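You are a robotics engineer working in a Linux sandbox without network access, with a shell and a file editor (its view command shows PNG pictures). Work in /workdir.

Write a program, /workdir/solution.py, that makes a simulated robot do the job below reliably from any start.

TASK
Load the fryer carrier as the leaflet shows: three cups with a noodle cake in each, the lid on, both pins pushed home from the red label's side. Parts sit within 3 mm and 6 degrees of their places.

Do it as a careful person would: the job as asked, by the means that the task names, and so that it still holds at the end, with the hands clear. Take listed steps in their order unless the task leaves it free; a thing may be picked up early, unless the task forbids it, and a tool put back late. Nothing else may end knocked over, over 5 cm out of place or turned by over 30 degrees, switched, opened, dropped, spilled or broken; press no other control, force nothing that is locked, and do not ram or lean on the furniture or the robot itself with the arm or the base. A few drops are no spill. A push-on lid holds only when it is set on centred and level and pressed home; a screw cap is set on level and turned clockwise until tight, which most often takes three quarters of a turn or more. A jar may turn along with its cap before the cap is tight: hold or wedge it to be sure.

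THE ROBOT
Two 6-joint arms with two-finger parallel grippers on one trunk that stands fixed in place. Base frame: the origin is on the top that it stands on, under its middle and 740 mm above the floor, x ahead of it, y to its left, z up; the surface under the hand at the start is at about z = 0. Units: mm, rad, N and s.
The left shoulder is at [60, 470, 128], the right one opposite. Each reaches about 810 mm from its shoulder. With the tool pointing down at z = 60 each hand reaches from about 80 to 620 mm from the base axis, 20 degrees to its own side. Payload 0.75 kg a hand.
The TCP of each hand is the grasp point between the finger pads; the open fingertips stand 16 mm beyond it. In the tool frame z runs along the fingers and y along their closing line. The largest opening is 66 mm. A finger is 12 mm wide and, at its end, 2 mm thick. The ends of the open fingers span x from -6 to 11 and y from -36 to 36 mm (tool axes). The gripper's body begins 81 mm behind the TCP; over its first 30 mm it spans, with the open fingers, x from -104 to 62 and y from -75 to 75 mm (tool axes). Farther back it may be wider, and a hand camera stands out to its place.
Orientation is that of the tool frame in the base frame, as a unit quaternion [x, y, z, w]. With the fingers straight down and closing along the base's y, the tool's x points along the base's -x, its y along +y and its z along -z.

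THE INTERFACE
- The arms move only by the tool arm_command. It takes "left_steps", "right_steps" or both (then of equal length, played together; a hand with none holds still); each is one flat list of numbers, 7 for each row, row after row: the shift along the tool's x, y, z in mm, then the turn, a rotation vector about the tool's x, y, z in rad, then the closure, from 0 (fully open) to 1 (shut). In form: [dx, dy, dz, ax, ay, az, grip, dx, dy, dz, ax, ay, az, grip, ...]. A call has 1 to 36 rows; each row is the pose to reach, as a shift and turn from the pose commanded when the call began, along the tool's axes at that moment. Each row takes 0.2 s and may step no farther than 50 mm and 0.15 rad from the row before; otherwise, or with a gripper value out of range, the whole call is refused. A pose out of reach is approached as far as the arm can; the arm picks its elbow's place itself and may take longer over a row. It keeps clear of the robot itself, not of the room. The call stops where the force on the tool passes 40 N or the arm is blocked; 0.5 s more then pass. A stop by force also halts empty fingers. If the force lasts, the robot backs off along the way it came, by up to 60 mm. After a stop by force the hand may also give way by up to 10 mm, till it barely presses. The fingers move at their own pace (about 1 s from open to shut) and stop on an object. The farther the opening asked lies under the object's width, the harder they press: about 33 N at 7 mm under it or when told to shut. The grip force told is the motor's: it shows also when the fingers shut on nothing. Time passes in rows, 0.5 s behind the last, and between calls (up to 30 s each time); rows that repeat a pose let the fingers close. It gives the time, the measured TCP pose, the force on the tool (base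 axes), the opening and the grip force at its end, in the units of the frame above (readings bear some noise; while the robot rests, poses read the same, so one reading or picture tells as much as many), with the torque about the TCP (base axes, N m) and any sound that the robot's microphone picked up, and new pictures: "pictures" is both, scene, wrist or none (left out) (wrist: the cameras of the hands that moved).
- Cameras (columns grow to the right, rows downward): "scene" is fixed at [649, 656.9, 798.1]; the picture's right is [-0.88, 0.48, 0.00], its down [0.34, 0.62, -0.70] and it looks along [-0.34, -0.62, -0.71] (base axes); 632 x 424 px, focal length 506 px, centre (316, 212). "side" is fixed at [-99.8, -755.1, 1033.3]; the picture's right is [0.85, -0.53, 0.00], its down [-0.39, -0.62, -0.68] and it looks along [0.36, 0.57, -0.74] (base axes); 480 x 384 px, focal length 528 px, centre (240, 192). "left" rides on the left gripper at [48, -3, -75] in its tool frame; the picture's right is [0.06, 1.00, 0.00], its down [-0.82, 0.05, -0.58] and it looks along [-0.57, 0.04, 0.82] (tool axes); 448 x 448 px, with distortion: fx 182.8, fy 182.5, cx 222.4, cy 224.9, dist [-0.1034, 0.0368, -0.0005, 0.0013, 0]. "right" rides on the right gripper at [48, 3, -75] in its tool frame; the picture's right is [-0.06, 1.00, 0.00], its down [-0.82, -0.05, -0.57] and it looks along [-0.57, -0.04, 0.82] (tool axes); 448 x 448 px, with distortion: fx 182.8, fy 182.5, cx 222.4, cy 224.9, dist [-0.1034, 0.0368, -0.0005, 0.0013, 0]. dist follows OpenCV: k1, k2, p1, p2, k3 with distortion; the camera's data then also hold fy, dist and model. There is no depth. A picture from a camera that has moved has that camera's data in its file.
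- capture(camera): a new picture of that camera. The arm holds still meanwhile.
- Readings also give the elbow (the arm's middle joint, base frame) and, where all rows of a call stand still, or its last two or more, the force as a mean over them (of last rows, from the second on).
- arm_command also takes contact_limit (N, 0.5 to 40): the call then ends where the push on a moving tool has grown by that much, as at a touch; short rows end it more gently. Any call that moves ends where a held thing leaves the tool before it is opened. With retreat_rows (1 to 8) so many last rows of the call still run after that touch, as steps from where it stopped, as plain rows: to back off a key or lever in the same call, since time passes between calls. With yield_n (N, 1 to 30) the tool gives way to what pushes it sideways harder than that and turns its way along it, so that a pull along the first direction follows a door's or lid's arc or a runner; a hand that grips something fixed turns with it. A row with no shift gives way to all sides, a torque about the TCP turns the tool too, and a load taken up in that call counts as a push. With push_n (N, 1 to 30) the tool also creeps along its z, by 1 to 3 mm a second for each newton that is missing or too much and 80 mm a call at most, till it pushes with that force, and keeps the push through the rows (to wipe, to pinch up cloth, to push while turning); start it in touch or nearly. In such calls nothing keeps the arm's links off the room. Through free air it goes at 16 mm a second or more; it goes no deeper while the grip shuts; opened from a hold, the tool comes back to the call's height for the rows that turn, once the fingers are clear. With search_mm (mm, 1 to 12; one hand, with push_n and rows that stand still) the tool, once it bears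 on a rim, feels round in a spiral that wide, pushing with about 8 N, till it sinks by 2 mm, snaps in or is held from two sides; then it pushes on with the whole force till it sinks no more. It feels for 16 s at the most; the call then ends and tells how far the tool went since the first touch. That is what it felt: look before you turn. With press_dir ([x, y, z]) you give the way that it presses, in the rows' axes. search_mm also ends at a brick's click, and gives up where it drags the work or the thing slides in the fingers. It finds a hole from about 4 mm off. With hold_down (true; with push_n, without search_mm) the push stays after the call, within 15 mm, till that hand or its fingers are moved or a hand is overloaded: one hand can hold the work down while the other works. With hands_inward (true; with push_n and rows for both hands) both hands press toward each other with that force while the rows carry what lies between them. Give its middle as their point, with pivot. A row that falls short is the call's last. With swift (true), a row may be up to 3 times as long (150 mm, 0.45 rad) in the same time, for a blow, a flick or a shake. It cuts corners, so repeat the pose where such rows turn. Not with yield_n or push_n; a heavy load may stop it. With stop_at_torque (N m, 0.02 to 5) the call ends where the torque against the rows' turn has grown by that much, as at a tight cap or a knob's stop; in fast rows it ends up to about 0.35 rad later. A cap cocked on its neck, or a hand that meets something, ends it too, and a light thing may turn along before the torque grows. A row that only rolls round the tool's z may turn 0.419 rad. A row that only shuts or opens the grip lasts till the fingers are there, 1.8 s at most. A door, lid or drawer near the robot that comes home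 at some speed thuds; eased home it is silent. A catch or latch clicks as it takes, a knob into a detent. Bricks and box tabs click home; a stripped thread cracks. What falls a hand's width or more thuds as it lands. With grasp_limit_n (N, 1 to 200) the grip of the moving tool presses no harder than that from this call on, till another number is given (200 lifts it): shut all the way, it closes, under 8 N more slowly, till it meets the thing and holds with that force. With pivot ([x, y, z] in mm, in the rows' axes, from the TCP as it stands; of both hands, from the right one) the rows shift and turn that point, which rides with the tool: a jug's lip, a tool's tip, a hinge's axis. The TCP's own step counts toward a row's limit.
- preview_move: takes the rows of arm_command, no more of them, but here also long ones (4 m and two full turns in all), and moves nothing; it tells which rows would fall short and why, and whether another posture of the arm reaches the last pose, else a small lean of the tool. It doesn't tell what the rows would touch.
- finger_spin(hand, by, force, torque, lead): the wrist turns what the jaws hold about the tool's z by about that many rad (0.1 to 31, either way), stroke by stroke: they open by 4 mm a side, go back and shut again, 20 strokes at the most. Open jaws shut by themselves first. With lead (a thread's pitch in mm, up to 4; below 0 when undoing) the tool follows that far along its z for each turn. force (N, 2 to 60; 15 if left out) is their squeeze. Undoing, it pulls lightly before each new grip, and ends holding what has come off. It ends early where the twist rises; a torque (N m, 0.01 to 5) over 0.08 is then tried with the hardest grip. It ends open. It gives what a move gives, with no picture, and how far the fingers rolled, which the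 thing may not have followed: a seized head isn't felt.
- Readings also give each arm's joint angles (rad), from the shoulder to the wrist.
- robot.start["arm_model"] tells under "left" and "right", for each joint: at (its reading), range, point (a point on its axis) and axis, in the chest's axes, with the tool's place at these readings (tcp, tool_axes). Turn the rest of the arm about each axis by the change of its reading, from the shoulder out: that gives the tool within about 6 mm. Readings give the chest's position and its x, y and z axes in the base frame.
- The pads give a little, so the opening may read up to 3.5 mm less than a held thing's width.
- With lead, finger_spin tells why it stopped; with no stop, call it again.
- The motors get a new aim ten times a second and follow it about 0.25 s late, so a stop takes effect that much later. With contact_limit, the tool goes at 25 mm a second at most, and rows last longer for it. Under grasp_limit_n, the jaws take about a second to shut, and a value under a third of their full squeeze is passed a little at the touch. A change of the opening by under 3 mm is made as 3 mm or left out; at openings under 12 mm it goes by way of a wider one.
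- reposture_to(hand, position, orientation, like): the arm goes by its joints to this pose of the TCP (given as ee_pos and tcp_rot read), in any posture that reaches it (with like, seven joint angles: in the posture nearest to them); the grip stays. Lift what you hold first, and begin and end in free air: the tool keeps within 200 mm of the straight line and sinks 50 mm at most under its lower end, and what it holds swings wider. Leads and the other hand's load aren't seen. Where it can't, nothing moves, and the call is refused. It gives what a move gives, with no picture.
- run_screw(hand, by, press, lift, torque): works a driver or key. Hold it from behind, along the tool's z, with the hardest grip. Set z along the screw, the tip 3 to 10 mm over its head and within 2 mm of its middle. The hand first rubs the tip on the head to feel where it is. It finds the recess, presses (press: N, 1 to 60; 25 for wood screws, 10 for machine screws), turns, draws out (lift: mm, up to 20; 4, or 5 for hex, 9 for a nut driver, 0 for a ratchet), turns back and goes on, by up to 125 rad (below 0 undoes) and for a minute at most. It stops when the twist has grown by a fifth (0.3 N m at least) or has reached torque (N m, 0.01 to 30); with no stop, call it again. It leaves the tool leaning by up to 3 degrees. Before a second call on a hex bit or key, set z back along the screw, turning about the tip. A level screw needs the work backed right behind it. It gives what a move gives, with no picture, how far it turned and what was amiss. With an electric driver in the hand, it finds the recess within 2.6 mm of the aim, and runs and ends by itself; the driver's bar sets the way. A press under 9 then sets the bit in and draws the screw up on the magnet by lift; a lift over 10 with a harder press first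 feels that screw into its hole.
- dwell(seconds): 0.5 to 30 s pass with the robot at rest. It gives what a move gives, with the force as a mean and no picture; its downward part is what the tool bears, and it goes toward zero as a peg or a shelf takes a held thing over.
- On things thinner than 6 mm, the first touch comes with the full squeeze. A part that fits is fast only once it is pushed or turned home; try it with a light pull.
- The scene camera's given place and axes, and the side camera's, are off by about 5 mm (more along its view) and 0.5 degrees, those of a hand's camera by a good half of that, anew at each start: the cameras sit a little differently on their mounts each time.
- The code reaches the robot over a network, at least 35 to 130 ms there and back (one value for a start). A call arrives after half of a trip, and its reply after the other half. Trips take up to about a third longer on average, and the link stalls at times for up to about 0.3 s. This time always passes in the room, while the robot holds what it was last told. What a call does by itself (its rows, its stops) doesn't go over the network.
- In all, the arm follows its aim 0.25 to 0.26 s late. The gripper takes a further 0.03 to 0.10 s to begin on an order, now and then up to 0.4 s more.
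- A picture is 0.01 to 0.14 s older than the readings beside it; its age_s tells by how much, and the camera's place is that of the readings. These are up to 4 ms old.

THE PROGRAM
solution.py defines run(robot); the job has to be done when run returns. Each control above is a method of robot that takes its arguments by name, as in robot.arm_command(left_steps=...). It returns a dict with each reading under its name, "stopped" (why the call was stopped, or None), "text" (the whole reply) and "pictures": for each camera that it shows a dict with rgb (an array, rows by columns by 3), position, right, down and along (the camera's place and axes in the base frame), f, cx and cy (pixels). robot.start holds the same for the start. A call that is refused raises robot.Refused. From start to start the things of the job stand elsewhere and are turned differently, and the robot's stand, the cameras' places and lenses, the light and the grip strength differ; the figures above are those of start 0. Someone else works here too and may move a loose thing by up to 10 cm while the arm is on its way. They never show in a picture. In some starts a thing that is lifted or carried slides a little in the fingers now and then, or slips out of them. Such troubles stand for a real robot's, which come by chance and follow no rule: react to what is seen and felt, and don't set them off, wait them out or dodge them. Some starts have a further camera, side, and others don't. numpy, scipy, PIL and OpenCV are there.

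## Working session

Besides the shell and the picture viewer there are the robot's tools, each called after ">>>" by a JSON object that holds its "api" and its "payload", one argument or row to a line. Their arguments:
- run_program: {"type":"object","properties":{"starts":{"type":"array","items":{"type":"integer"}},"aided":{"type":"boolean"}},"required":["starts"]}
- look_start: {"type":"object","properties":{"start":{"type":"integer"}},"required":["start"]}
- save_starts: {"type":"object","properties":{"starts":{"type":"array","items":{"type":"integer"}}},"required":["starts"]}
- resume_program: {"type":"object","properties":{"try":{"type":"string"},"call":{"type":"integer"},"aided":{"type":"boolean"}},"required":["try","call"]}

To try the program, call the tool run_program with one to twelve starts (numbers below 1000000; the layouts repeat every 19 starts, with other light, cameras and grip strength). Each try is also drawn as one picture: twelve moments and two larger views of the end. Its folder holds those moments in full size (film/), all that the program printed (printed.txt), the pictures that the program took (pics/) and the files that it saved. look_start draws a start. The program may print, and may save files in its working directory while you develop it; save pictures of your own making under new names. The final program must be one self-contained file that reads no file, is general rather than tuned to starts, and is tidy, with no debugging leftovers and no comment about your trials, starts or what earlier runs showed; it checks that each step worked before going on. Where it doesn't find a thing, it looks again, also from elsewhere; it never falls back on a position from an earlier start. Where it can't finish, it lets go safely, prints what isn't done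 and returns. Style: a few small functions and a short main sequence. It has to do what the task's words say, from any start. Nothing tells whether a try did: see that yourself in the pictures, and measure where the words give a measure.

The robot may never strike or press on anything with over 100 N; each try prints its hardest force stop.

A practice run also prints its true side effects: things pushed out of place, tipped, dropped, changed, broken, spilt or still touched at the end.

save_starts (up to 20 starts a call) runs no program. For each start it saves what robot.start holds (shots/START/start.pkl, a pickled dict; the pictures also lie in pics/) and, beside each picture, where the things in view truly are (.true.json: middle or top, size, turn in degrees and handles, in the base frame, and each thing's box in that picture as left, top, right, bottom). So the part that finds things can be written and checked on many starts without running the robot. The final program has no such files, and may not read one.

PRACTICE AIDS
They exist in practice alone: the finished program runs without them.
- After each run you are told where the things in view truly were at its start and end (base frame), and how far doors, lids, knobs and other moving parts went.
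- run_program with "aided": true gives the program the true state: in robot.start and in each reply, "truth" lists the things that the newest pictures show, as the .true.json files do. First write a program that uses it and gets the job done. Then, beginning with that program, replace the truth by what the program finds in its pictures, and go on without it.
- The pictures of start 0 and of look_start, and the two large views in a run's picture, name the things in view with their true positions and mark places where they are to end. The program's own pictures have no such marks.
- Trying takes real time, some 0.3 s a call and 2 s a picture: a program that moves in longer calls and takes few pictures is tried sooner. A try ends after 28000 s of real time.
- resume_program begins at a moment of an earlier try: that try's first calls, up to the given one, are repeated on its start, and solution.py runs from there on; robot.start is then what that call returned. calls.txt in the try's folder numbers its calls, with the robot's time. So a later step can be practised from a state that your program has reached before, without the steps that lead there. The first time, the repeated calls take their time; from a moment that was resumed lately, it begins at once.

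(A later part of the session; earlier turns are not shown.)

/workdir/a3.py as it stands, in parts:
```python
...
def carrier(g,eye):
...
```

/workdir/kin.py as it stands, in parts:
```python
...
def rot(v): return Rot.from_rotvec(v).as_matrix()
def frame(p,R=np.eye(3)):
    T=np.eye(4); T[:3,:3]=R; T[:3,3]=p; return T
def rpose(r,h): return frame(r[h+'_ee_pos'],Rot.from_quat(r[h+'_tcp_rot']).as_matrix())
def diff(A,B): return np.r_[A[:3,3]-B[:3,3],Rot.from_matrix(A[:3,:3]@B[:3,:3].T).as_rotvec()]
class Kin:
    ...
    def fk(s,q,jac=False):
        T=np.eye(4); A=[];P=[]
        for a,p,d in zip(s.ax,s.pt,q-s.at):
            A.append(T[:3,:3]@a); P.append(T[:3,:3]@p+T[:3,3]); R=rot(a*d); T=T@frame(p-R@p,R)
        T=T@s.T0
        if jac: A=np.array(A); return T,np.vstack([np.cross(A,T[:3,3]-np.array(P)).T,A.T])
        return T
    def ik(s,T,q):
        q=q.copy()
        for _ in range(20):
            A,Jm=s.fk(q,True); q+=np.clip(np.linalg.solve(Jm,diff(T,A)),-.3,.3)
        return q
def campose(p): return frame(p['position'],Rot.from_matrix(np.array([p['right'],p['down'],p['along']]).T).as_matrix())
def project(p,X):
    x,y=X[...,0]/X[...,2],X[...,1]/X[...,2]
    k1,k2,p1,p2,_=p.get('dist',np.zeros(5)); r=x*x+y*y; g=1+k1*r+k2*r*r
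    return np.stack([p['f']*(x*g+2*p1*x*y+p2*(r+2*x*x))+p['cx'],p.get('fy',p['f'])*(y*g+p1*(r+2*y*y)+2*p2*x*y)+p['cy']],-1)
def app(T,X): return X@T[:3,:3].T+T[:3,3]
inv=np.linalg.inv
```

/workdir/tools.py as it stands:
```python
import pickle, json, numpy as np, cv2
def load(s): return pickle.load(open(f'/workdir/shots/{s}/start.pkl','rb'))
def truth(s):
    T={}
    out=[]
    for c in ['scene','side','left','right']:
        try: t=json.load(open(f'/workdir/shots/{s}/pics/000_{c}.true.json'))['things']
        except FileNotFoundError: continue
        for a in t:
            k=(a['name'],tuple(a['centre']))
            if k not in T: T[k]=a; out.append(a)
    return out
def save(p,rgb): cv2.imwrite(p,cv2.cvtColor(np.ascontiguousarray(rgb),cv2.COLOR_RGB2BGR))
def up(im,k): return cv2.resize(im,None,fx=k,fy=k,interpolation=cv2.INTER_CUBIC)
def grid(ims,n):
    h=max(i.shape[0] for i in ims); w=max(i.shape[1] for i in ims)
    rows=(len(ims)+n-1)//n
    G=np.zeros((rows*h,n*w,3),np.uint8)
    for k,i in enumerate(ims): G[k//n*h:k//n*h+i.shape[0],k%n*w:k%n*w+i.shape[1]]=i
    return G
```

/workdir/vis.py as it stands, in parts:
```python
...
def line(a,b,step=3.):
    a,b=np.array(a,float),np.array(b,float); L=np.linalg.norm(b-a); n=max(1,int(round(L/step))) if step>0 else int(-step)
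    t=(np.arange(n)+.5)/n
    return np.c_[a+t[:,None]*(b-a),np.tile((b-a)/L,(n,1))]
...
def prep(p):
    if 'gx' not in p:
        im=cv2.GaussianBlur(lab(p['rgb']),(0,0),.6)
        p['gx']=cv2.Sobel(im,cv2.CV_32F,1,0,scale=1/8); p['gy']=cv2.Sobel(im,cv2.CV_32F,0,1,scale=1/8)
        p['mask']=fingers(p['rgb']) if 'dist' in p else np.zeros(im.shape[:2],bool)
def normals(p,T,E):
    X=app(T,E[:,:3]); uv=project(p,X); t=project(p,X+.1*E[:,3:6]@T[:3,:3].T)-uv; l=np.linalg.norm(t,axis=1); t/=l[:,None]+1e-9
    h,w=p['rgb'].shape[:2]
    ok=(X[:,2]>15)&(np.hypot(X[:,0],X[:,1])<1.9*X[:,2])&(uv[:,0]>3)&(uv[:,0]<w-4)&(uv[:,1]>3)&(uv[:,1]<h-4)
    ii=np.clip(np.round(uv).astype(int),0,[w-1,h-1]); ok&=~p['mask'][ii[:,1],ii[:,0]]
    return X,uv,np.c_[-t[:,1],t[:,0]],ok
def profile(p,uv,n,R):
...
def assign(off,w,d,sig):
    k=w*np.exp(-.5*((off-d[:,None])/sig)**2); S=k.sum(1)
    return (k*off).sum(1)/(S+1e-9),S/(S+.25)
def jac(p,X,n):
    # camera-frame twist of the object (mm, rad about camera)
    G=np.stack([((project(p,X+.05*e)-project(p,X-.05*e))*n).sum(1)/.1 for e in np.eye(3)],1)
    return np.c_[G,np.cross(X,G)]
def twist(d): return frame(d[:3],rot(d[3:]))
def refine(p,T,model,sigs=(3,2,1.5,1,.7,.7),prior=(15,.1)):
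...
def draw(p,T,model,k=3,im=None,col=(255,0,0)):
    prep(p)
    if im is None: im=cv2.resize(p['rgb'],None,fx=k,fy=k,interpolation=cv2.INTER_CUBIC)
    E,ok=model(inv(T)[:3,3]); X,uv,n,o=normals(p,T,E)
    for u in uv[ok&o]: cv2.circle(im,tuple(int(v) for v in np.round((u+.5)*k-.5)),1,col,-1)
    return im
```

```bash
cd /workdir; cat > a4.py <<'E'
from kin import *
np.set_printoptions(precision=1,suppress=True,linewidth=200)
D=[]
for s in (0,11,10):
  L=pickle.load(open(f'runs/004_start{s}/log.pkl','rb')); st=L[0][2]
  for h in ('left','right'):
    K=Kin(st,h); qp=np.array(st[h+'_joint angles'])[J]; qcp=qp; rows=[]
    for hh,C,r in L[1:]:
        if hh!=h: continue
        if 'out of reach' in r['text']: break
        q=np.array(r[h+'_joint angles'])[J]; qc=K.ik(C,q); T,Jm=K.fk(q,True)
        rows.append(np.r_[q,q-qp,qc-q,qc-qcp,Jm[2]]); qp=q; qcp=qc
    A=np.array(rows); D.append(A)
    if len(A)<50: continue
    for j in range(6):
        m=np.abs(A[:,6+j])>.006; sg=np.sign(A[:,6+j]); big=np.abs(A[:,6+j])>.05; lv=-A[:,24+j]/300-1
        X=np.c_[np.ones(len(A)),sg,sg*big,lv,lv*sg][m]; y=A[m,12+j]*1000
        if j not in(1,2): X=X[:,:3]
        c=np.linalg.lstsq(X,y,rcond=None)[0]; print(s,h,j,m.sum(),c,'res',np.std(y-X@c).round(1))
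A=D[0]
for j in (1,2,4): print(j,[ (int(a[6+j]*1000),int(a[18+j]*1000),int(a[12+j]*1000)) for a in A[62:100]])
E
python3 a4.py
```

```text
0 left 0 55 [ 4.3  2.  -1. ] res 3.6
0 left 1 64 [ -0.7  12.4   3.6 -19.6   2. ] res 6.1
0 left 2 69 [  7.6   6.9   0.1 -23.2  25.1] res 7.1
0 left 3 36 [-2.6  1.2  0.8] res 3.3
0 left 4 68 [-18.7   4.   -0.3] res 4.3
0 left 5 59 [4.1 3.3 0.8] res 4.2
11 left 0 55 [2.7 2.2 0.9] res 2.4
11 left 1 63 [ -1.7  11.9   3.1 -18.6   2.7] res 4.9
11 left 2 65 [13.4  7.1 -0.5 -7.9 -2.2] res 5.7
11 left 3 34 [-3.1  1.3  1.2] res 3.1
11 left 4 70 [-23.7   2.7   0.3] res 3.9
11 left 5 56 [2.1 2.7 2.2] res 3.6
10 left 0 54 [ 2.7  3.3 -0.8] res 3.4
10 left 1 63 [ -1.   15.6   0.3 -16.1  -0.6] res 5.6
10 left 2 72 [11.   6.2 -0.1  5.6 40.6] res 5.7
10 left 3 38 [-2.4  1.3  0.3] res 5.0
10 left 4 68 [-16.7   2.8   1.3] res 3.9
10 left 5 58 [3.9 3.4 0.3] res 5.1
10 right 0 67 [1.4 1.4 0.7] res 3.2
10 right 1 63 [ -4.8  13.5   0.8 -14.7   4.5] res 5.7
10 right 2 69 [ -0.7   8.1  -1.6 -96.7  10.3] res 4.8
10 right 3 44 [-0.9  1.9  0.4] res 2.9
10 right 4 71 [-12.    3.7  -2.4] res 4.0
10 right 5 66 [2.5 2.1 1.8] res 3.8
1 [(0, 0, 0), (18, 15, -1), (-23, -62, -41), (0, 27, -13), (0, 4, -9), (0, 0, -9), (-798, -805, -16), (-17, -12, -11), (-18, -19, -13), (9, 32, 10), (0, 0, 10), (451, 449, 8), (5, 0, 3), (11, 12, 4), (9, 6, 1), (126, 133, 7), (12, 7, 3), (38, 43, 8), (0, -23, -15), (-252, -259, -23), (-50, -48, -21), (21, 48, 5), (45, 45, 5), (-319, -344, -19), (-4, 3, -12), (0, 6, -5), (-25, -32, -12), (-161, -158, -10), (-37, -38, -10), (-18, -10, -3), (0, -1, -4), (1105, 1114, 4), (33, 25, -2), (0, -9, -12), (108, 125, 4), (-1198, -1214, -12), (0, 19, 7), (8, 13, 11)]
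2 [(0, 0, 4), (42, 61, 24), (104, 106, 25), (-26, -44, 7), (20, 28, 15), (0, 0, 15), (1079, 1083, 19), (4, -2, 13), (36, 40, 17), (-9, -27, 0), (0, 0, 0), (-719, -723, -4), (0, 20, 14), (0, -16, -1), (-28, -23, 3), (-16, -20, 0), (-30, -30, 0), (-67, -70, -3), (16, 33, 14), (361, 358, 12), (56, 56, 13), (-56, -68, 1), (-48, -52, -1), (351, 370, 18), (0, -4, 12), (0, 6, 19), (26, 22, 15), (193, 199, 20), (35, 33, 18), (4, -6, 7), (12, 18, 14), (-1316, -1331, -1), (-33, -21, 10), (31, 38, 17), (-190, -211, -4), (1336, 1358, 17), (-12, -25, 3), (-29, -33, 0)]
4 [(0, 0, -13), (-61, -70, -22), (-40, -44, -27), (12, 20, -18), (-32, -33, -18), (0, 0, -18), (-274, -279, -24), (9, 16, -17), (-23, -31, -25), (-10, -8, -23), (0, 0, -23), (272, 286, -10), (0, -5, -15), (0, 3, -12), (29, 23, -17), (-127, -132, -23), (4, 9, -17), (42, 50, -10), (0, -14, -25), (-112, -105, -19), (-14, -16, -20), (14, 18, -17), (0, 1, -15), (-14, -11, -12), (6, 5, -12), (0, -15, -28), (-14, -8, -22), (-14, -23, -31), (-20, -10, -21), (10, 20, -11), (-8, -21, -24), (223, 233, -13), (-3, -16, -27), (-32, -27, -22), (78, 87, -13), (-136, -135, -11), (6, 2, -16), (22, 27, -12)]
```

```bash
cd /workdir; cat >> vis.py <<'E'
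def edge_maps(p,sig):
    prep(p)
    if 'thin' not in p:
        gx,gy=p['gx'],p['gy']; a,b,c=(gx*gx).sum(2),(gx*gy).sum(2),(gy*gy).sum(2)
        a,b,c=[cv2.GaussianBlur(x,(0,0),.7) for x in (a,b,c)]
        th=.5*np.arctan2(2*b,a-c); m=np.sqrt(np.hypot(a-c,2*b)); h,w=m.shape; u,v=np.meshgrid(np.arange(w,dtype=np.float32),np.arange(h,dtype=np.float32))
        keep=np.ones((h,w),bool)
        for k in (-1,1): keep&=m>=cv2.remap(m,u+k*np.cos(th),v+k*np.sin(th),cv2.INTER_LINEAR)
        s=keep*~p['mask']*m**2/(m**2+4)*(m>.7)
        p['thin']=np.stack([s*np.exp(5*(np.cos(2*(th-k*np.pi/12))-1)) for k in range(12)],-1).astype(np.float32)
    if sig not in p:
        B=np.tanh(cv2.GaussianBlur(p['thin'],(0,0),sig)*3*sig); B-=.7*B.mean(2,keepdims=True)+.1
        B[p['mask']]=0; B[[0,-1]]=0; B[:,[0,-1]]=0; p[sig]=B
    return p[sig]
def search(p,T,model,cov,rng=np.random.default_rng(0),n0=4000,seeds=12):
    prep(p); E,ok=model(inv(T)[:3,3]); E=E[ok]; X,uv,n,ok=normals(p,T,E)
    ok=(X[:,2]>15)&(np.hypot(X[:,0],X[:,1])<1.9*X[:,2]); ix=np.flatnonzero(ok); ix=ix[::max(1,len(ix)//220)]
    X,uv,n=X[ix].astype(np.float32),uv[ix],n[ix]; ori=np.round(np.arctan2(n[:,1],n[:,0])/np.pi*12).astype(int)%12
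    Jm=jac(p,X.astype(float),n); H=Jm.T@Jm/len(X); Ci=inv(cov); h,w=p['mask'].shape
    def score(D,sig):
        Y=X@Rot.from_rotvec(D[:,3:]).as_matrix().astype(np.float32).transpose(0,2,1)+D[:,None,:3].astype(np.float32); Y[...,2]=np.maximum(Y[...,2],5)
        q=project(p,Y); q=np.clip(q+.5,0,[w-1,h-1]).astype(int)
        return edge_maps(p,sig)[q[...,1],q[...,0],ori].mean(1)-.004*((D@Ci)*D).sum(1)
    D=rng.multivariate_normal(np.zeros(6),cov,n0); D[0]=0; s=score(D,4.); B=[]
    for i in np.argsort(-s)[:400]:
        if all((D[i]-b)@H@(D[i]-b)>9 for b in B): B.append(D[i])
        if len(B)==seeds: break
    B=np.array(B)
    for sig in (4.,4.,2.5,2.5,2.5,1.5,1.5,1.5,1.,1.):
        D=B[:,None]+rng.multivariate_normal(np.zeros(6),inv(H*8/sig**2+4*Ci),(len(B),50)); D[:,0]=B
        s=score(D.reshape(-1,6),sig).reshape(len(B),-1); B=D[np.arange(len(B)),s.argmax(1)]; s=s.max(1)
    return [twist(B[i])@T for i in np.argsort(-s)[:3]]
def locate(p,T,model,cov):
    return max((refine(p,t,model,sigs=(2,1.5,1,.7,.7)) for t in search(p,T,model,cov)),key=lambda r:r[1])
E
cat > a5.py <<'E'
from a3 import *
import time
G=pickle.load(open('gc.pkl','rb')); M=lambda e:carrier(G,e); OUT={}
for s in (0,11,10):
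    L=pickle.load(open(f'runs/004_start{s}/log.pkl','rb')); st=L[0][2]
    c=[t for t in st['truth'] if t['name']=='fryer carrier'][0]; a=np.radians(c['yaw']+90)
    W=frame([*(np.array(c['centre'][:2])-74.5*np.array([np.cos(a),np.sin(a)])),-6.8],rot([0,0,a])); OUT[s]=[]; cnt={'left':0,'right':0}
    for i,(h,C,r) in enumerate(L[1:],1):
        if not r['pictures']: continue
        cnt[h]+=1
        if cnt[h]>(25 if h=='left' else 13): continue
        p=dict(r['pictures'][h]); Cm=campose(p); t=time.time()
        T,sc,H=locate(p,inv(Cm)@W,M,np.diag([8]*3+[.06]*3)**2)
        e=diff(W@inv(T),Cm); OUT[s].append((i,h,T,sc,H,W))
        if s==0: print(s,i,h,'%.2f'%sc,e[:3],np.degrees(e[3:]),np.round(r[h+'_joint angles'],2).tolist(),'%.1f'%(time.time()-t))
    print([round(float(o[3]),2) for o in OUT[s]])
pickle.dump(OUT,open('fits.pkl','wb'))
E
python3 a5.py
```

```text
0 2 left 0.67 [1.5 1.6 1.2] [ 2.4 -1.7 -3.8] [1.0, 0.26, 0.0, 1.44, 0.0, 1.48, 1.0] 0.5
0 3 left 0.68 [-0.2  0.9  0.9] [ 2.9 -1.5 -4.3] [0.87, 0.07, 0.0, 1.81, 0.02, 1.3, 1.27] 0.3
0 4 left 0.71 [3.3 1.1 1.8] [ 2.4 -1.5 -4. ] [0.89, 0.12, 0.0, 1.66, 0.06, 1.48, 0.47] 0.3
0 5 left 0.69 [0.6 1.6 0.7] [ 2.6 -1.6 -4. ] [0.92, 0.24, 0.0, 1.51, 0.02, 1.42, 0.99] 0.3
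0 6 left 0.68 [ 3.6 -3.1  3.9] [ 2.4 -2.  -3.5] [1.06, 0.37, 0.0, 1.3, -0.0, 1.52, -0.09] 0.3
0 7 left 0.68 [-0.7  0.   2.2] [ 2.6 -1.7 -3.3] [1.09, 0.34, 0.0, 1.36, -0.24, 1.46, 1.59] 0.3
0 8 left 0.69 [ 3.7 -2.1  3.4] [ 2.8 -2.4 -4.2] [0.89, 0.11, 0.0, 1.75, 0.09, 1.08, -0.38] 0.4
0 9 left 0.69 [0.7 1.6 1.7] [ 2.3 -2.  -3.5] [1.09, 0.33, 0.0, 1.31, -0.1, 1.47, 1.15] 0.3
0 10 left 0.71 [ 1.  -0.7  2. ] [ 2.2 -1.8 -3.2] [0.97, 0.59, 0.0, 0.91, 0.04, 1.76, 0.37] 0.3
0 11 left 0.70 [ 5.  -1.5  4.7] [ 3.3 -2.  -4. ] [0.86, -0.02, 0.0, 1.81, 0.03, 1.18, -0.17] 0.3
0 12 left 0.69 [ 4.7 -1.9  4.8] [ 2.8 -2.2 -3.7] [0.95, 0.06, 0.0, 1.65, 0.06, 1.26, -0.32] 0.3
0 13 left 0.69 [0.7 1.3 1. ] [ 2.7 -1.6 -4.1] [0.86, 0.15, 0.0, 1.66, 0.05, 1.36, 0.95] 0.3
0 14 left 0.66 [1.8 1.8 2.2] [ 2.5 -1.7 -3.7] [1.02, -0.02, 0.0, 1.74, -0.05, 1.43, 1.3] 0.3
0 17 left 0.68 [1.5 1.1 1.7] [ 2.5 -1.7 -3.8] [0.97, 0.23, 0.0, 1.49, 0.0, 1.43, 0.97] 0.3
0 19 left 0.68 [1.3 1.4 1.4] [ 2.5 -1.7 -3.8] [0.97, 0.23, 0.0, 1.49, 0.0, 1.43, 0.97] 0.3
0 21 left 0.68 [1.2 1.1 1.4] [ 2.5 -1.7 -3.8] [0.97, 0.22, 0.0, 1.49, 0.0, 1.43, 0.97] 0.3
0 23 left 0.68 [1.3 1.3 1. ] [ 2.5 -1.7 -3.9] [0.97, 0.26, 0.0, 1.49, -0.0, 1.43, 0.97] 0.3
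0 25 left 0.67 [1.4 1.2 1.5] [ 2.4 -1.7 -3.9] [0.97, 0.25, 0.0, 1.48, 0.0, 1.43, 0.97] 0.3
0 27 left 0.69 [1.2 1.2 1.4] [ 2.4 -1.7 -3.9] [0.97, 0.25, 0.0, 1.5, 0.0, 1.43, 0.97] 0.3
0 29 left 0.68 [1.1 1.1 1.3] [ 2.5 -1.7 -3.9] [0.97, 0.25, 0.0, 1.49, -0.0, 1.43, 0.97] 0.3
0 31 left 0.68 [1.5 1.2 1.3] [ 2.4 -1.7 -3.9] [0.97, 0.25, 0.0, 1.48, 0.01, 1.44, 0.97] 0.3
0 33 left 0.68 [1.4 1.4 1.2] [ 2.5 -1.7 -3.9] [0.97, 0.25, 0.0, 1.48, 0.0, 1.43, 0.97] 0.3
0 35 left 0.68 [1.3 1.2 1.3] [ 2.5 -1.6 -3.8] [0.97, 0.25, 0.0, 1.48, 0.0, 1.44, 0.97] 0.3
0 37 left 0.68 [1.3 1.1 1.4] [ 2.5 -1.7 -3.9] [0.97, 0.25, 0.0, 1.48, 0.0, 1.43, 0.96] 0.3
0 39 left 0.68 [1.1 1.3 1.2] [ 2.4 -1.7 -3.9] [0.97, 0.25, 0.0, 1.48, 0.0, 1.43, 0.97] 0.3
0 162 right 0.65 [6.  0.7 3.7] [ 0.8  2.4 -1.5] [1.11, 0.58, 0.0, 0.92, 0.0, 1.66, 1.1] 0.3
0 163 right 0.64 [ 8.5 -1.7  4.4] [ 0.6  2.4 -0.7] [1.17, 0.91, 0.0, 0.27, 0.04, 1.97, 1.57] 0.3
0 164 right 0.64 [3.9 1.9 3.2] [ 0.7  2.1 -2. ] [1.17, 0.57, 0.0, 1.13, -0.01, 1.48, 0.93] 0.3
0 165 right 0.67 [ 5.9 -0.3  2.9] [ 0.9  2.3 -2. ] [1.11, 0.31, 0.0, 1.34, -0.23, 1.49, 1.45] 0.3
0 166 right 0.67 [-2.2 -0.3  0.7] [ 1.3  2.2 -1.9] [1.06, 0.48, 0.0, 1.23, 0.01, 1.37, -0.32] 0.4
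0 167 right 0.67 [-2.   0.8  1. ] [ 1.3  1.9 -1.9] [1.03, 0.5, 0.0, 1.22, 0.02, 1.28, -0.14] 0.3
0 168 right 0.61 [3.2 1.2 2.8] [ 0.9  2.2 -1.9] [1.24, 0.51, 0.0, 1.13, -0.16, 1.4, 0.93] 0.3
0 169 right 0.67 [0.5 2.2 3.1] [ 0.9  2.1 -2.1] [1.14, 0.38, 0.0, 1.31, -0.05, 1.4, 0.48] 0.3
0 170 right 0.63 [ 0.5 -1.   1. ] [ 1.3  2.8 -1.3] [1.07, 0.71, 0.0, 0.72, 0.01, 1.66, -0.32] 0.3
0 171 right 0.72 [-1.   2.1  1.8] [ 1.3  2.1 -2. ] [0.95, 0.3, 0.0, 1.45, -0.0, 1.34, -0.04] 0.3
0 172 right 0.63 [6.3 0.5 3.4] [ 0.7  2.4 -1.5] [1.24, 0.66, 0.0, 0.82, -0.22, 1.61, 1.28] 0.3
0 173 right 0.66 [-1.9 -0.7  0.8] [ 1.4  2.1 -1.5] [1.03, 0.67, 0.0, 0.86, 0.0, 1.59, -0.34] 0.3
0 174 right 0.67 [5.9 0.8 3.6] [ 0.7  2.2 -0.8] [1.05, 0.91, 0.0, 0.27, 0.04, 2.0, 0.78] 0.3
[0.67, 0.68, 0.71, 0.69, 0.68, 0.68, 0.69, 0.69, 0.71, 0.7, 0.69, 0.69, 0.66, 0.68, 0.68, 0.68, 0.68, 0.67, 0.69, 0.68, 0.68, 0.68, 0.68, 0.68, 0.68, 0.65, 0.64, 0.64, 0.67, 0.67, 0.67, 0.61, 0.67, 0.63, 0.72, 0.63, 0.66, 0.67]
[0.7, 0.7, 0.73, 0.71, 0.7, 0.71, 0.72, 0.7, 0.69, 0.73, 0.72, 0.71, 0.7, 0.7, 0.71, 0.71, 0.69, 0.71, 0.7, 0.7, 0.7, 0.7, 0.69, 0.7, 0.7, 0.71, 0.7, 0.73, 0.72, 0.7, 0.71, 0.7, 0.73, 0.71, 0.75, 0.7, 0.7, 0.71]
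[0.61, 0.68, 0.7, 0.67, 0.64, 0.65, 0.67, 0.67, 0.69, 0.67, 0.66, 0.67, 0.63, 0.65, 0.66, 0.65, 0.64, 0.66, 0.66, 0.65, 0.65, 0.64, 0.65, 0.65, 0.65, 0.69, 0.67, 0.66, 0.72, 0.72, 0.72, 0.68, 0.71, 0.7, 0.75, 0.7, 0.72, 0.73]
```

```bash
cd /workdir; cat > a6.py <<'E'
from kin import *
from scipy.optimize import least_squares
np.set_printoptions(precision=2,suppress=True,linewidth=200)
OUT=pickle.load(open('fits.pkl','rb'))
for mode in ('off','off+sag','off+sag+gain'):
 print(mode)
 for s in OUT:
  L=pickle.load(open(f'runs/004_start{s}/log.pkl','rb')); st=L[0][2]; K={h:Kin(st,h) for h in('left','right')}
  O=[o for k,o in enumerate(OUT[s]) if not 14<=k<25]; pre=[]
  for i,h,T,sc,H,W in O:
      r=L[i][2]; q=np.array(r[h+'_joint angles'])[J]; Cm=campose(r['pictures'][h]); Tm=rpose(r,h); mount=inv(rpose(st,h))@campose(st['pictures'][h])
      q=K[h].ik(Cm@inv(mount),q); Jm=K[h].fk(q,True)[1]; pre.append((q,mount,Jm[2]/300))
  def res(x,raw=False):
      out=[]
      for (i,h,T,sc,H,W),(q,mount,lv) in zip(O,pre):
          y=x[4:][:22] if h=='left' else x[26:]
          dq=y[:6].copy(); 
          if 'sag' in mode: dq[[1,2,4]]+=-y[12:15]*lv[[1,2,4]]
          if 'gain' in mode: dq+=y[16:22]*(q-[1,.3,1.3,0,1.5,.5])
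          C=K[h].fk(q+np.radians(dq))@mount@frame(y[6:9],rot(np.radians(y[9:12])))
          e=diff(frame(x[:3])@W@frame([0,0,0],rot([0,0,np.radians(x[3])])),C@T); out.append(np.r_[e[:3]/.3,np.degrees(e[3:])/.1])
      if raw: return np.array(out)*([.3]*3+[.1]*3)
      pr=[3]*6+[3]*3+[.3]*3+[1]*4+[1]*6
      return np.r_[np.ravel(out),x/np.r_[.5,.5,3,.4,pr,pr]]
  r=least_squares(res,np.zeros(48)); x=r.x; print(s,'W',x[:4],'rms',res(x,True).std(0))
  if mode!='off+sag+gain' or 1:
    for y in (x[4:26],x[26:]): print('    ',y[:6],y[6:9],y[9:12],y[12:15],y[16:] if 'gain' in mode else '')
E
python3 a6.py
```

```text
off
0 W [-0.67  1.3  -0.06 -0.05] rms [0.19 0.23 0.42 0.13 0.17 0.07]
     [ 1.1   0.44 -0.67 -3.07  1.05 -2.31] [ 0.8   2.6  -1.07] [0.22 0.1  0.09] [ 0. -0. -0.] 
     [-0.93 -0.35  0.18  2.58  0.35  0.79] [3.65 1.77 2.21] [-0.13 -0.09 -0.09] [0. 0. 0.] 
11 W [-3.77  1.71  0.78  0.75] rms [0.23 0.36 0.55 0.13 0.15 0.08]
     [ 0.32  0.89 -1.3  -3.35  4.25 -3.49] [-2.38  3.89  2.61] [-0.06  0.24  0.23] [ 0. -0. -0.] 
     [-1.14 -0.4   0.1   3.43  0.69  2.83] [ 0.62  2.38 -1.58] [-0.26 -0.13 -0.07] [0. 0. 0.] 
10 W [-0.26 -1.52 -1.93 -0.43] rms [0.18 0.24 0.28 0.1  0.11 0.06]
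     [ 0.24 -0.12  0.28  0.68 -1.32 -2.27] [ 0.9   0.96 -4.93] [0.01 0.05 0.05] [-0.  0.  0.] 
     [-0.22  0.36  0.05 -0.95  0.87  3.01] [ 0.34 -0.13 -3.96] [-0.22 -0.08 -0.02] [0. 0. 0.] 
off+sag
0 W [-0.14  0.52  0.11 -0.14] rms [0.2  0.21 0.37 0.11 0.17 0.07]
     [ 1.1   1.24 -0.78 -3.08  1.22 -2.41] [ 1.06  2.51 -1.17] [0.2  0.06 0.06] [-0.39 -0.27  0.47] 
     [-1.01 -0.75  0.02  2.57  0.36  0.81] [3.67 1.67 2.22] [-0.13 -0.08 -0.09] [ 0.17  0.3  -1.03] 
11 W [-2.07  0.44 -0.97  0.62] rms [0.26 0.39 0.38 0.11 0.15 0.08]
     [ 0.23  2.62 -2.71 -3.37  4.31 -3.7 ] [-1.91  3.22  2.98] [-0.14  0.17  0.18] [-0.88  0.86 -0.56] 
     [-1.34 -0.3   0.11  3.42  0.7   2.75] [ 0.36  1.31 -0.55] [-0.29 -0.1  -0.04] [-0.06  0.05 -0.23] 
10 W [-0.14 -1.16 -2.53 -0.38] rms [0.18 0.25 0.27 0.1  0.11 0.06]
     [ 0.2  -0.23  0.53  0.69 -1.28 -2.25] [ 0.95  0.35 -4.2 ] [-0.    0.07  0.07] [ 0.04 -0.24  0.67] 
     [-0.22  0.8  -0.3  -0.96  0.87  2.97] [ 0.24 -0.16 -3.95] [-0.23 -0.06 -0.01] [-0.18  0.23 -0.27] 
off+sag+gain
0 W [-0.15  0.34  0.23 -0.14] rms [0.21 0.15 0.31 0.11 0.16 0.06]
     [ 1.09  1.03 -1.48 -3.05  1.73 -2.43] [0.87 1.04 0.63] [0.16 0.06 0.06] [-0.22 -0.14  0.39] [ 0.08  0.35  0.42 -0.41  0.07 -0.07]
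     [-1.02 -0.71  0.1   2.57  0.1   0.79] [3.64 2.33 1.43] [-0.12 -0.08 -0.08] [ 0.09  0.53 -0.4 ] [0.05 0.26 0.22 0.09 0.54 0.08]
11 W [-1.83 -0.    0.07  0.76] rms [0.28 0.31 0.34 0.11 0.12 0.08]
     [ 0.18  1.54 -2.53 -3.34  4.66 -3.59] [-2.3   3.12  3.07] [-0.17  0.16  0.18] [-0.06  0.23  0.29] [-0.39 -0.29  0.46 -0.57  0.6  -0.14]
     [-1.41 -0.73  0.81  3.43  0.23  2.59] [ 0.3   3.1  -2.22] [-0.23 -0.1  -0.04] [ 0.18 -0.19 -0.28] [ 0.32 -0.59 -0.43  0.58 -0.01  0.1 ]
10 W [-0.16 -0.62 -3.31 -0.43] rms [0.18 0.22 0.26 0.1  0.11 0.06]
     [ 0.15  0.03  0.35  0.68 -1.14 -2.34] [ 0.9  -0.64 -2.79] [-0.02  0.04  0.05] [-0.22 -0.05  0.71] [ 0.21  0.21 -0.09 -0.43 -0.13 -0.03]
     [-0.18  1.15 -0.65 -0.95  0.87  3.04] [ 0.23 -0.35 -3.96] [-0.24 -0.06 -0.01] [-0.33  0.48 -0.08] [-0.14  0.36  0.29 -0.05  0.3   0.01]
```

```bash
cd /workdir; cat > a7.py <<'E'
from vis import *
from tools import *
np.set_printoptions(precision=3,suppress=True,linewidth=200)
for h in ('left','right'):
    Ms=np.array([diff(inv(rpose(load(s),h))@campose(load(s)['pictures'][h]),np.eye(4)) for s in range(19)]); print(h,Ms.mean(0),Ms.std(0))
L=pickle.load(open('runs/004_start10/log.pkl','rb'))
P=[(r['right_finger_gap'],r['pictures']['right']) for h,C,r in L[-6:]]
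print([g for g,p in P])
gam=lambda a:(255*(a/255.)**.5).astype(np.uint8)
save('v/a.png',grid([up(gam(P[i][1]['rgb'][160:]),2) for i in (5,1,3,4)],2))
E
python3 a7.py
```

```text
left [ 47.306  -2.238 -75.839  -0.49   -0.461   1.46 ] [0.153 0.136 0.26  0.001 0.001 0.001]
right [ 48.332   2.465 -74.648  -0.469  -0.498   1.574] [0.13  0.198 0.126 0.001 0.001 0.001]
[52.8, 39.9, 25.8, 12.9, 4.2, 65.4]
```

View /workdir/v/a.png

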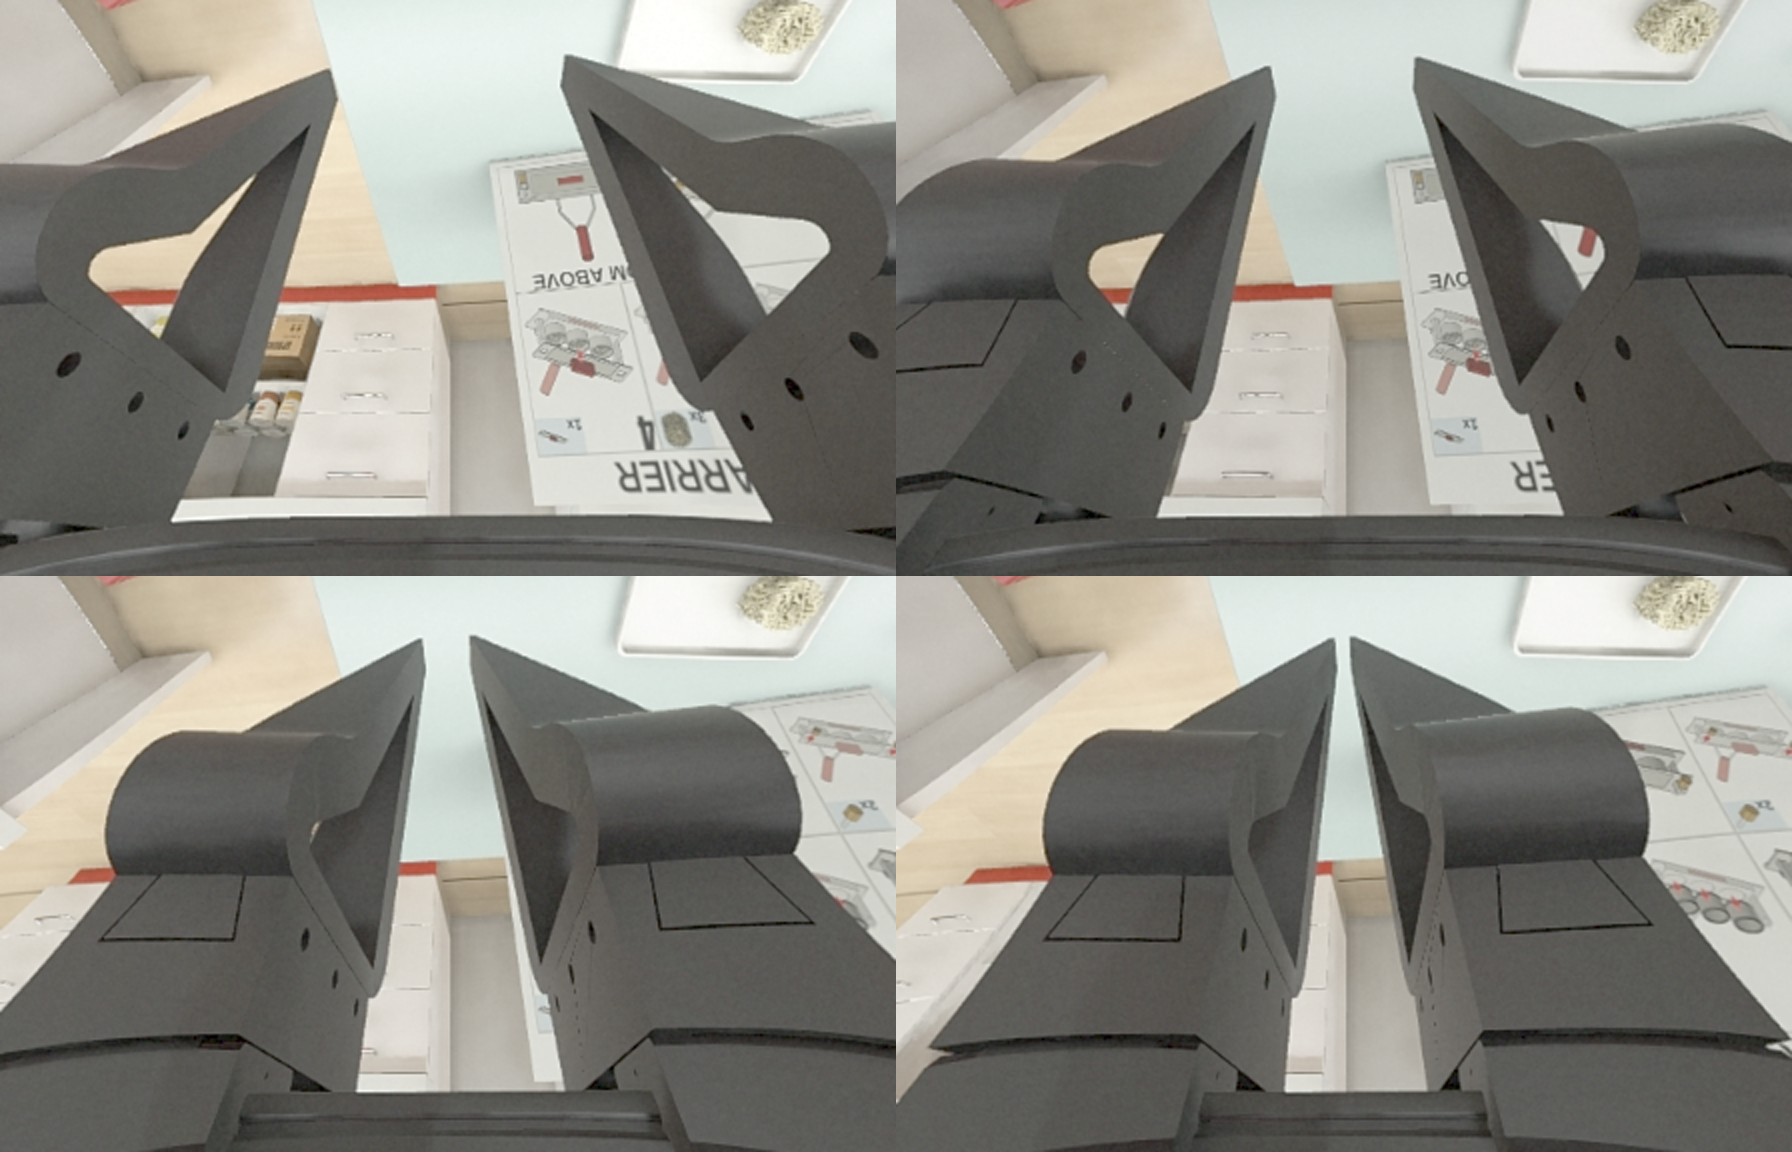

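```bash
cd /workdir; cat > a7.py <<'E'
from vis import *
from tools import *
from scipy.optimize import least_squares
np.set_printoptions(precision=2,suppress=True,linewidth=200)
NOM={h:np.mean([diff(inv(rpose(load(s),h))@campose(load(s)['pictures'][h]),np.eye(4)) for s in range(19)],0) for h in('left','right')}
NOM={h:twist(v) for h,v in NOM.items()}
sets=[]
for s in (0,11,10):
    L=pickle.load(open(f'runs/004_start{s}/log.pkl','rb'))
    for h in ('left','right'):
        if s==11 and h=='right': continue
        V=[(r[h+'_finger_gap'],dict(r['pictures'][h])) for hh,C,r in L[1:] if hh==h and r['pictures']][-6:]; sets.append([h,V,s])
for s in range(19):
    if s in (0,10,11): continue
    d=load(s)
    for h in ('left','right'): sets.append([h,[(d[h+'_finger_gap'],dict(d['pictures'][h]))],s])
p=sets[4][1][0][1]; Ti=inv(NOM['right']@frame([0,0,0]))
px=lambda u,v:np.array([u/2-.25,v/2+160-.25])
ob={'A':[(65.4,-1,329,70),(65.4,1,567,56),(4.2,-1,438,62),(4.2,1,456,61)],'B':[(65.4,-1,335,98),(65.4,1,561,86),(4.2,-1,441,90),(4.2,1,454,90)],'C':[(65.4,-1,243,408),(65.4,1,680,400),(4.2,-1,406,409)]}
V0=[]
for k,o in ob.items():
    r=least_squares(lambda x:np.concatenate([project(p,app(Ti,np.array([x[0],s*(g/2+x[1])+x[3],x[2]])))-px(u,v) for g,s,u,v in o]),[0,0,0,0.]); print(k,r.x,r.fun); V0.append(r.x[:3])
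o=[(65.4,-1,135,160),(65.4,1,830,127),(4.2,-1,284,152),(4.2,1,644,133)]
def f(x):
    D=np.array([x[0],x[1],-20]); return np.concatenate([project(p,app(Ti,(V0[0]+t*(D-V0[0]))*[1,s,1]+[0,s*g/2,0]))-px(u,v) for (g,s,u,v),t in zip(o,x[2:])])
r=least_squares(f,[15,15,1,1,1,1.]); print(r.x,r.fun); V0.append([*r.x[:2],-20]); V=np.array(V0)
def model(V,gap):
    A,B,C,D=V; E=np.vstack([line(A,B,-6),line(B,B+.85*(C-B),-30),line(A,A+.6*(D-A),-24)])+[0,gap/2,0,0,0,0]
    return np.vstack([E,E*[1,-1,1,1,-1,1]])
def prep2(p):
    prep(p); p['mask'][:]=False
    im=cv2.GaussianBlur(cv2.cvtColor(p['rgb'],cv2.COLOR_RGB2GRAY).astype(np.float32),(0,0),.6)
for h,Vs,s in sets:
    for g,p in Vs: prep2(p)
X=np.zeros((len(sets),6)); Vi=V.copy()
for sig in [5]*6+[3]*5+[2]*5+[1.3]*6+[1]*8:
    N=12; H=np.zeros((N+6*len(sets),)*2); b=np.zeros(len(H)); sc=[]
    for i,(h,Vs,s) in enumerate(sets):
        for g,p in Vs:
            T=twist(X[i])@inv(NOM[h]); Xc,uv,n,ok=normals(p,T,model(V,g)); off,w=profile(p,uv,n,int(3*sig+2))
            w=w*(w>.85)
            y,k=assign(off,w,np.zeros(len(uv)),sig); sc.append(k.mean()); k=k/sig**2/4
            A=np.array([((project(p,app(T,model(V+.1*e.reshape(4,3),g)[:,:3]))-uv)*n).sum(1)/.1 for e in np.eye(12)]).T
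            A=np.c_[A,jac(p,Xc,n)]; ix=np.r_[:N,N+6*i:N+6*i+6]; H[np.ix_(ix,ix)]+=A.T@(A*k[:,None]); b[ix]+=A.T@(k*y)
    pr=np.r_[[.05 if sig<4 else 100]*12,np.tile([2.5**-2]*3+[.004**-2]*3,len(sets))]
    d=np.linalg.solve(H+np.diag(pr),b-pr*np.r_[(V-Vi).ravel(),X.ravel()]); V+=d[:12].reshape(4,3); X+=d[12:].reshape(-1,6)
print(V,np.round(sc,2))
M=np.array([diff(twist(np.zeros(6)),np.eye(4))+np.r_[(inv(twist(x)@inv(NOM[h]))[:3,3]-NOM[h][:3,3]),np.degrees(x[3:])] for x,(h,_,_) in zip(X,sets)])
for m,(h,_,s) in list(zip(M,sets))[:5]: print(s,h,m)
for h in NOM: k=[a[0]==h for a in sets]; print(h,M[k].mean(0),M[k].std(0))
pickle.dump(V,open('gf.pkl','wb'))
ims=[]
for i,j in ((0,5),(0,3),(9,0),(12,0)):
    h,Vs,s=sets[i]; g,p=Vs[j]; ims.append(draw(p,twist(X[i])@inv(NOM[h]),lambda e:(model(V,g),np.ones(120,bool)),k=2)[320:720])
save('v/a.png',grid(ims,2))
E
python3 a7.py
```

```text
A [ 6.26  0.37 18.    0.31] [ 0.08 -0.43  0.1  -0.01 -0.09  0.21 -0.09  0.22]
B [-2.04 -0.26 16.64 -0.08] [ 0.19 -0.46  0.19 -0.4  -0.18  0.59 -0.19  0.25]
C [-27.88   6.95 -52.72  -0.19] [-0.    0.05 -0.01 -0.27  0.    0.24]
[ 9.15 28.93  1.04  1.18  1.01  1.12] [-1.6  -3.77 -1.16  4.06 -2.22 -4.21 -1.07  2.55]
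[[  9.64   0.27  16.62]
 [ -0.35   0.07  15.94]
 [-25.83   7.09 -53.44]
 [ 16.6   20.91 -22.87]] [0.8  0.8  0.79 0.8  0.79 0.79 0.79 0.8  0.79 0.79 0.79 0.8  0.8  0.8  0.8  0.8  0.8  0.8  0.8  0.8  0.79 0.78 0.8  0.79 0.8  0.8  0.8  0.8  0.79 0.8  0.8  0.8  0.8  0.8  0.79 0.8  0.79 0.8  0.8
 0.79 0.8  0.8  0.79 0.79 0.79 0.8  0.79 0.8  0.8  0.8  0.8  0.8  0.8  0.8  0.8  0.79 0.79 0.78 0.8  0.8  0.8  0.8 ]
0 left [-0.03  0.66 -0.92 -0.03 -0.25  0.21]
0 right [-2.02  3.22  2.06  0.02  0.05  0.05]
11 left [-3.19 -2.02  0.26  0.04 -0.3   0.05]
10 left [ 2.85  0.38 -3.59  0.01 -0.14 -0.11]
10 right [ 3.5   0.19 -2.82  0.1   0.09 -0.13]
left [-0.31 -0.99  1.17 -0.01 -0.06  0.04] [1.97 1.41 2.5  0.03 0.08 0.1 ]
right [ 0.07  1.18 -1.13  0.02  0.01 -0.04] [2.49 1.72 2.84 0.03 0.04 0.07]
```

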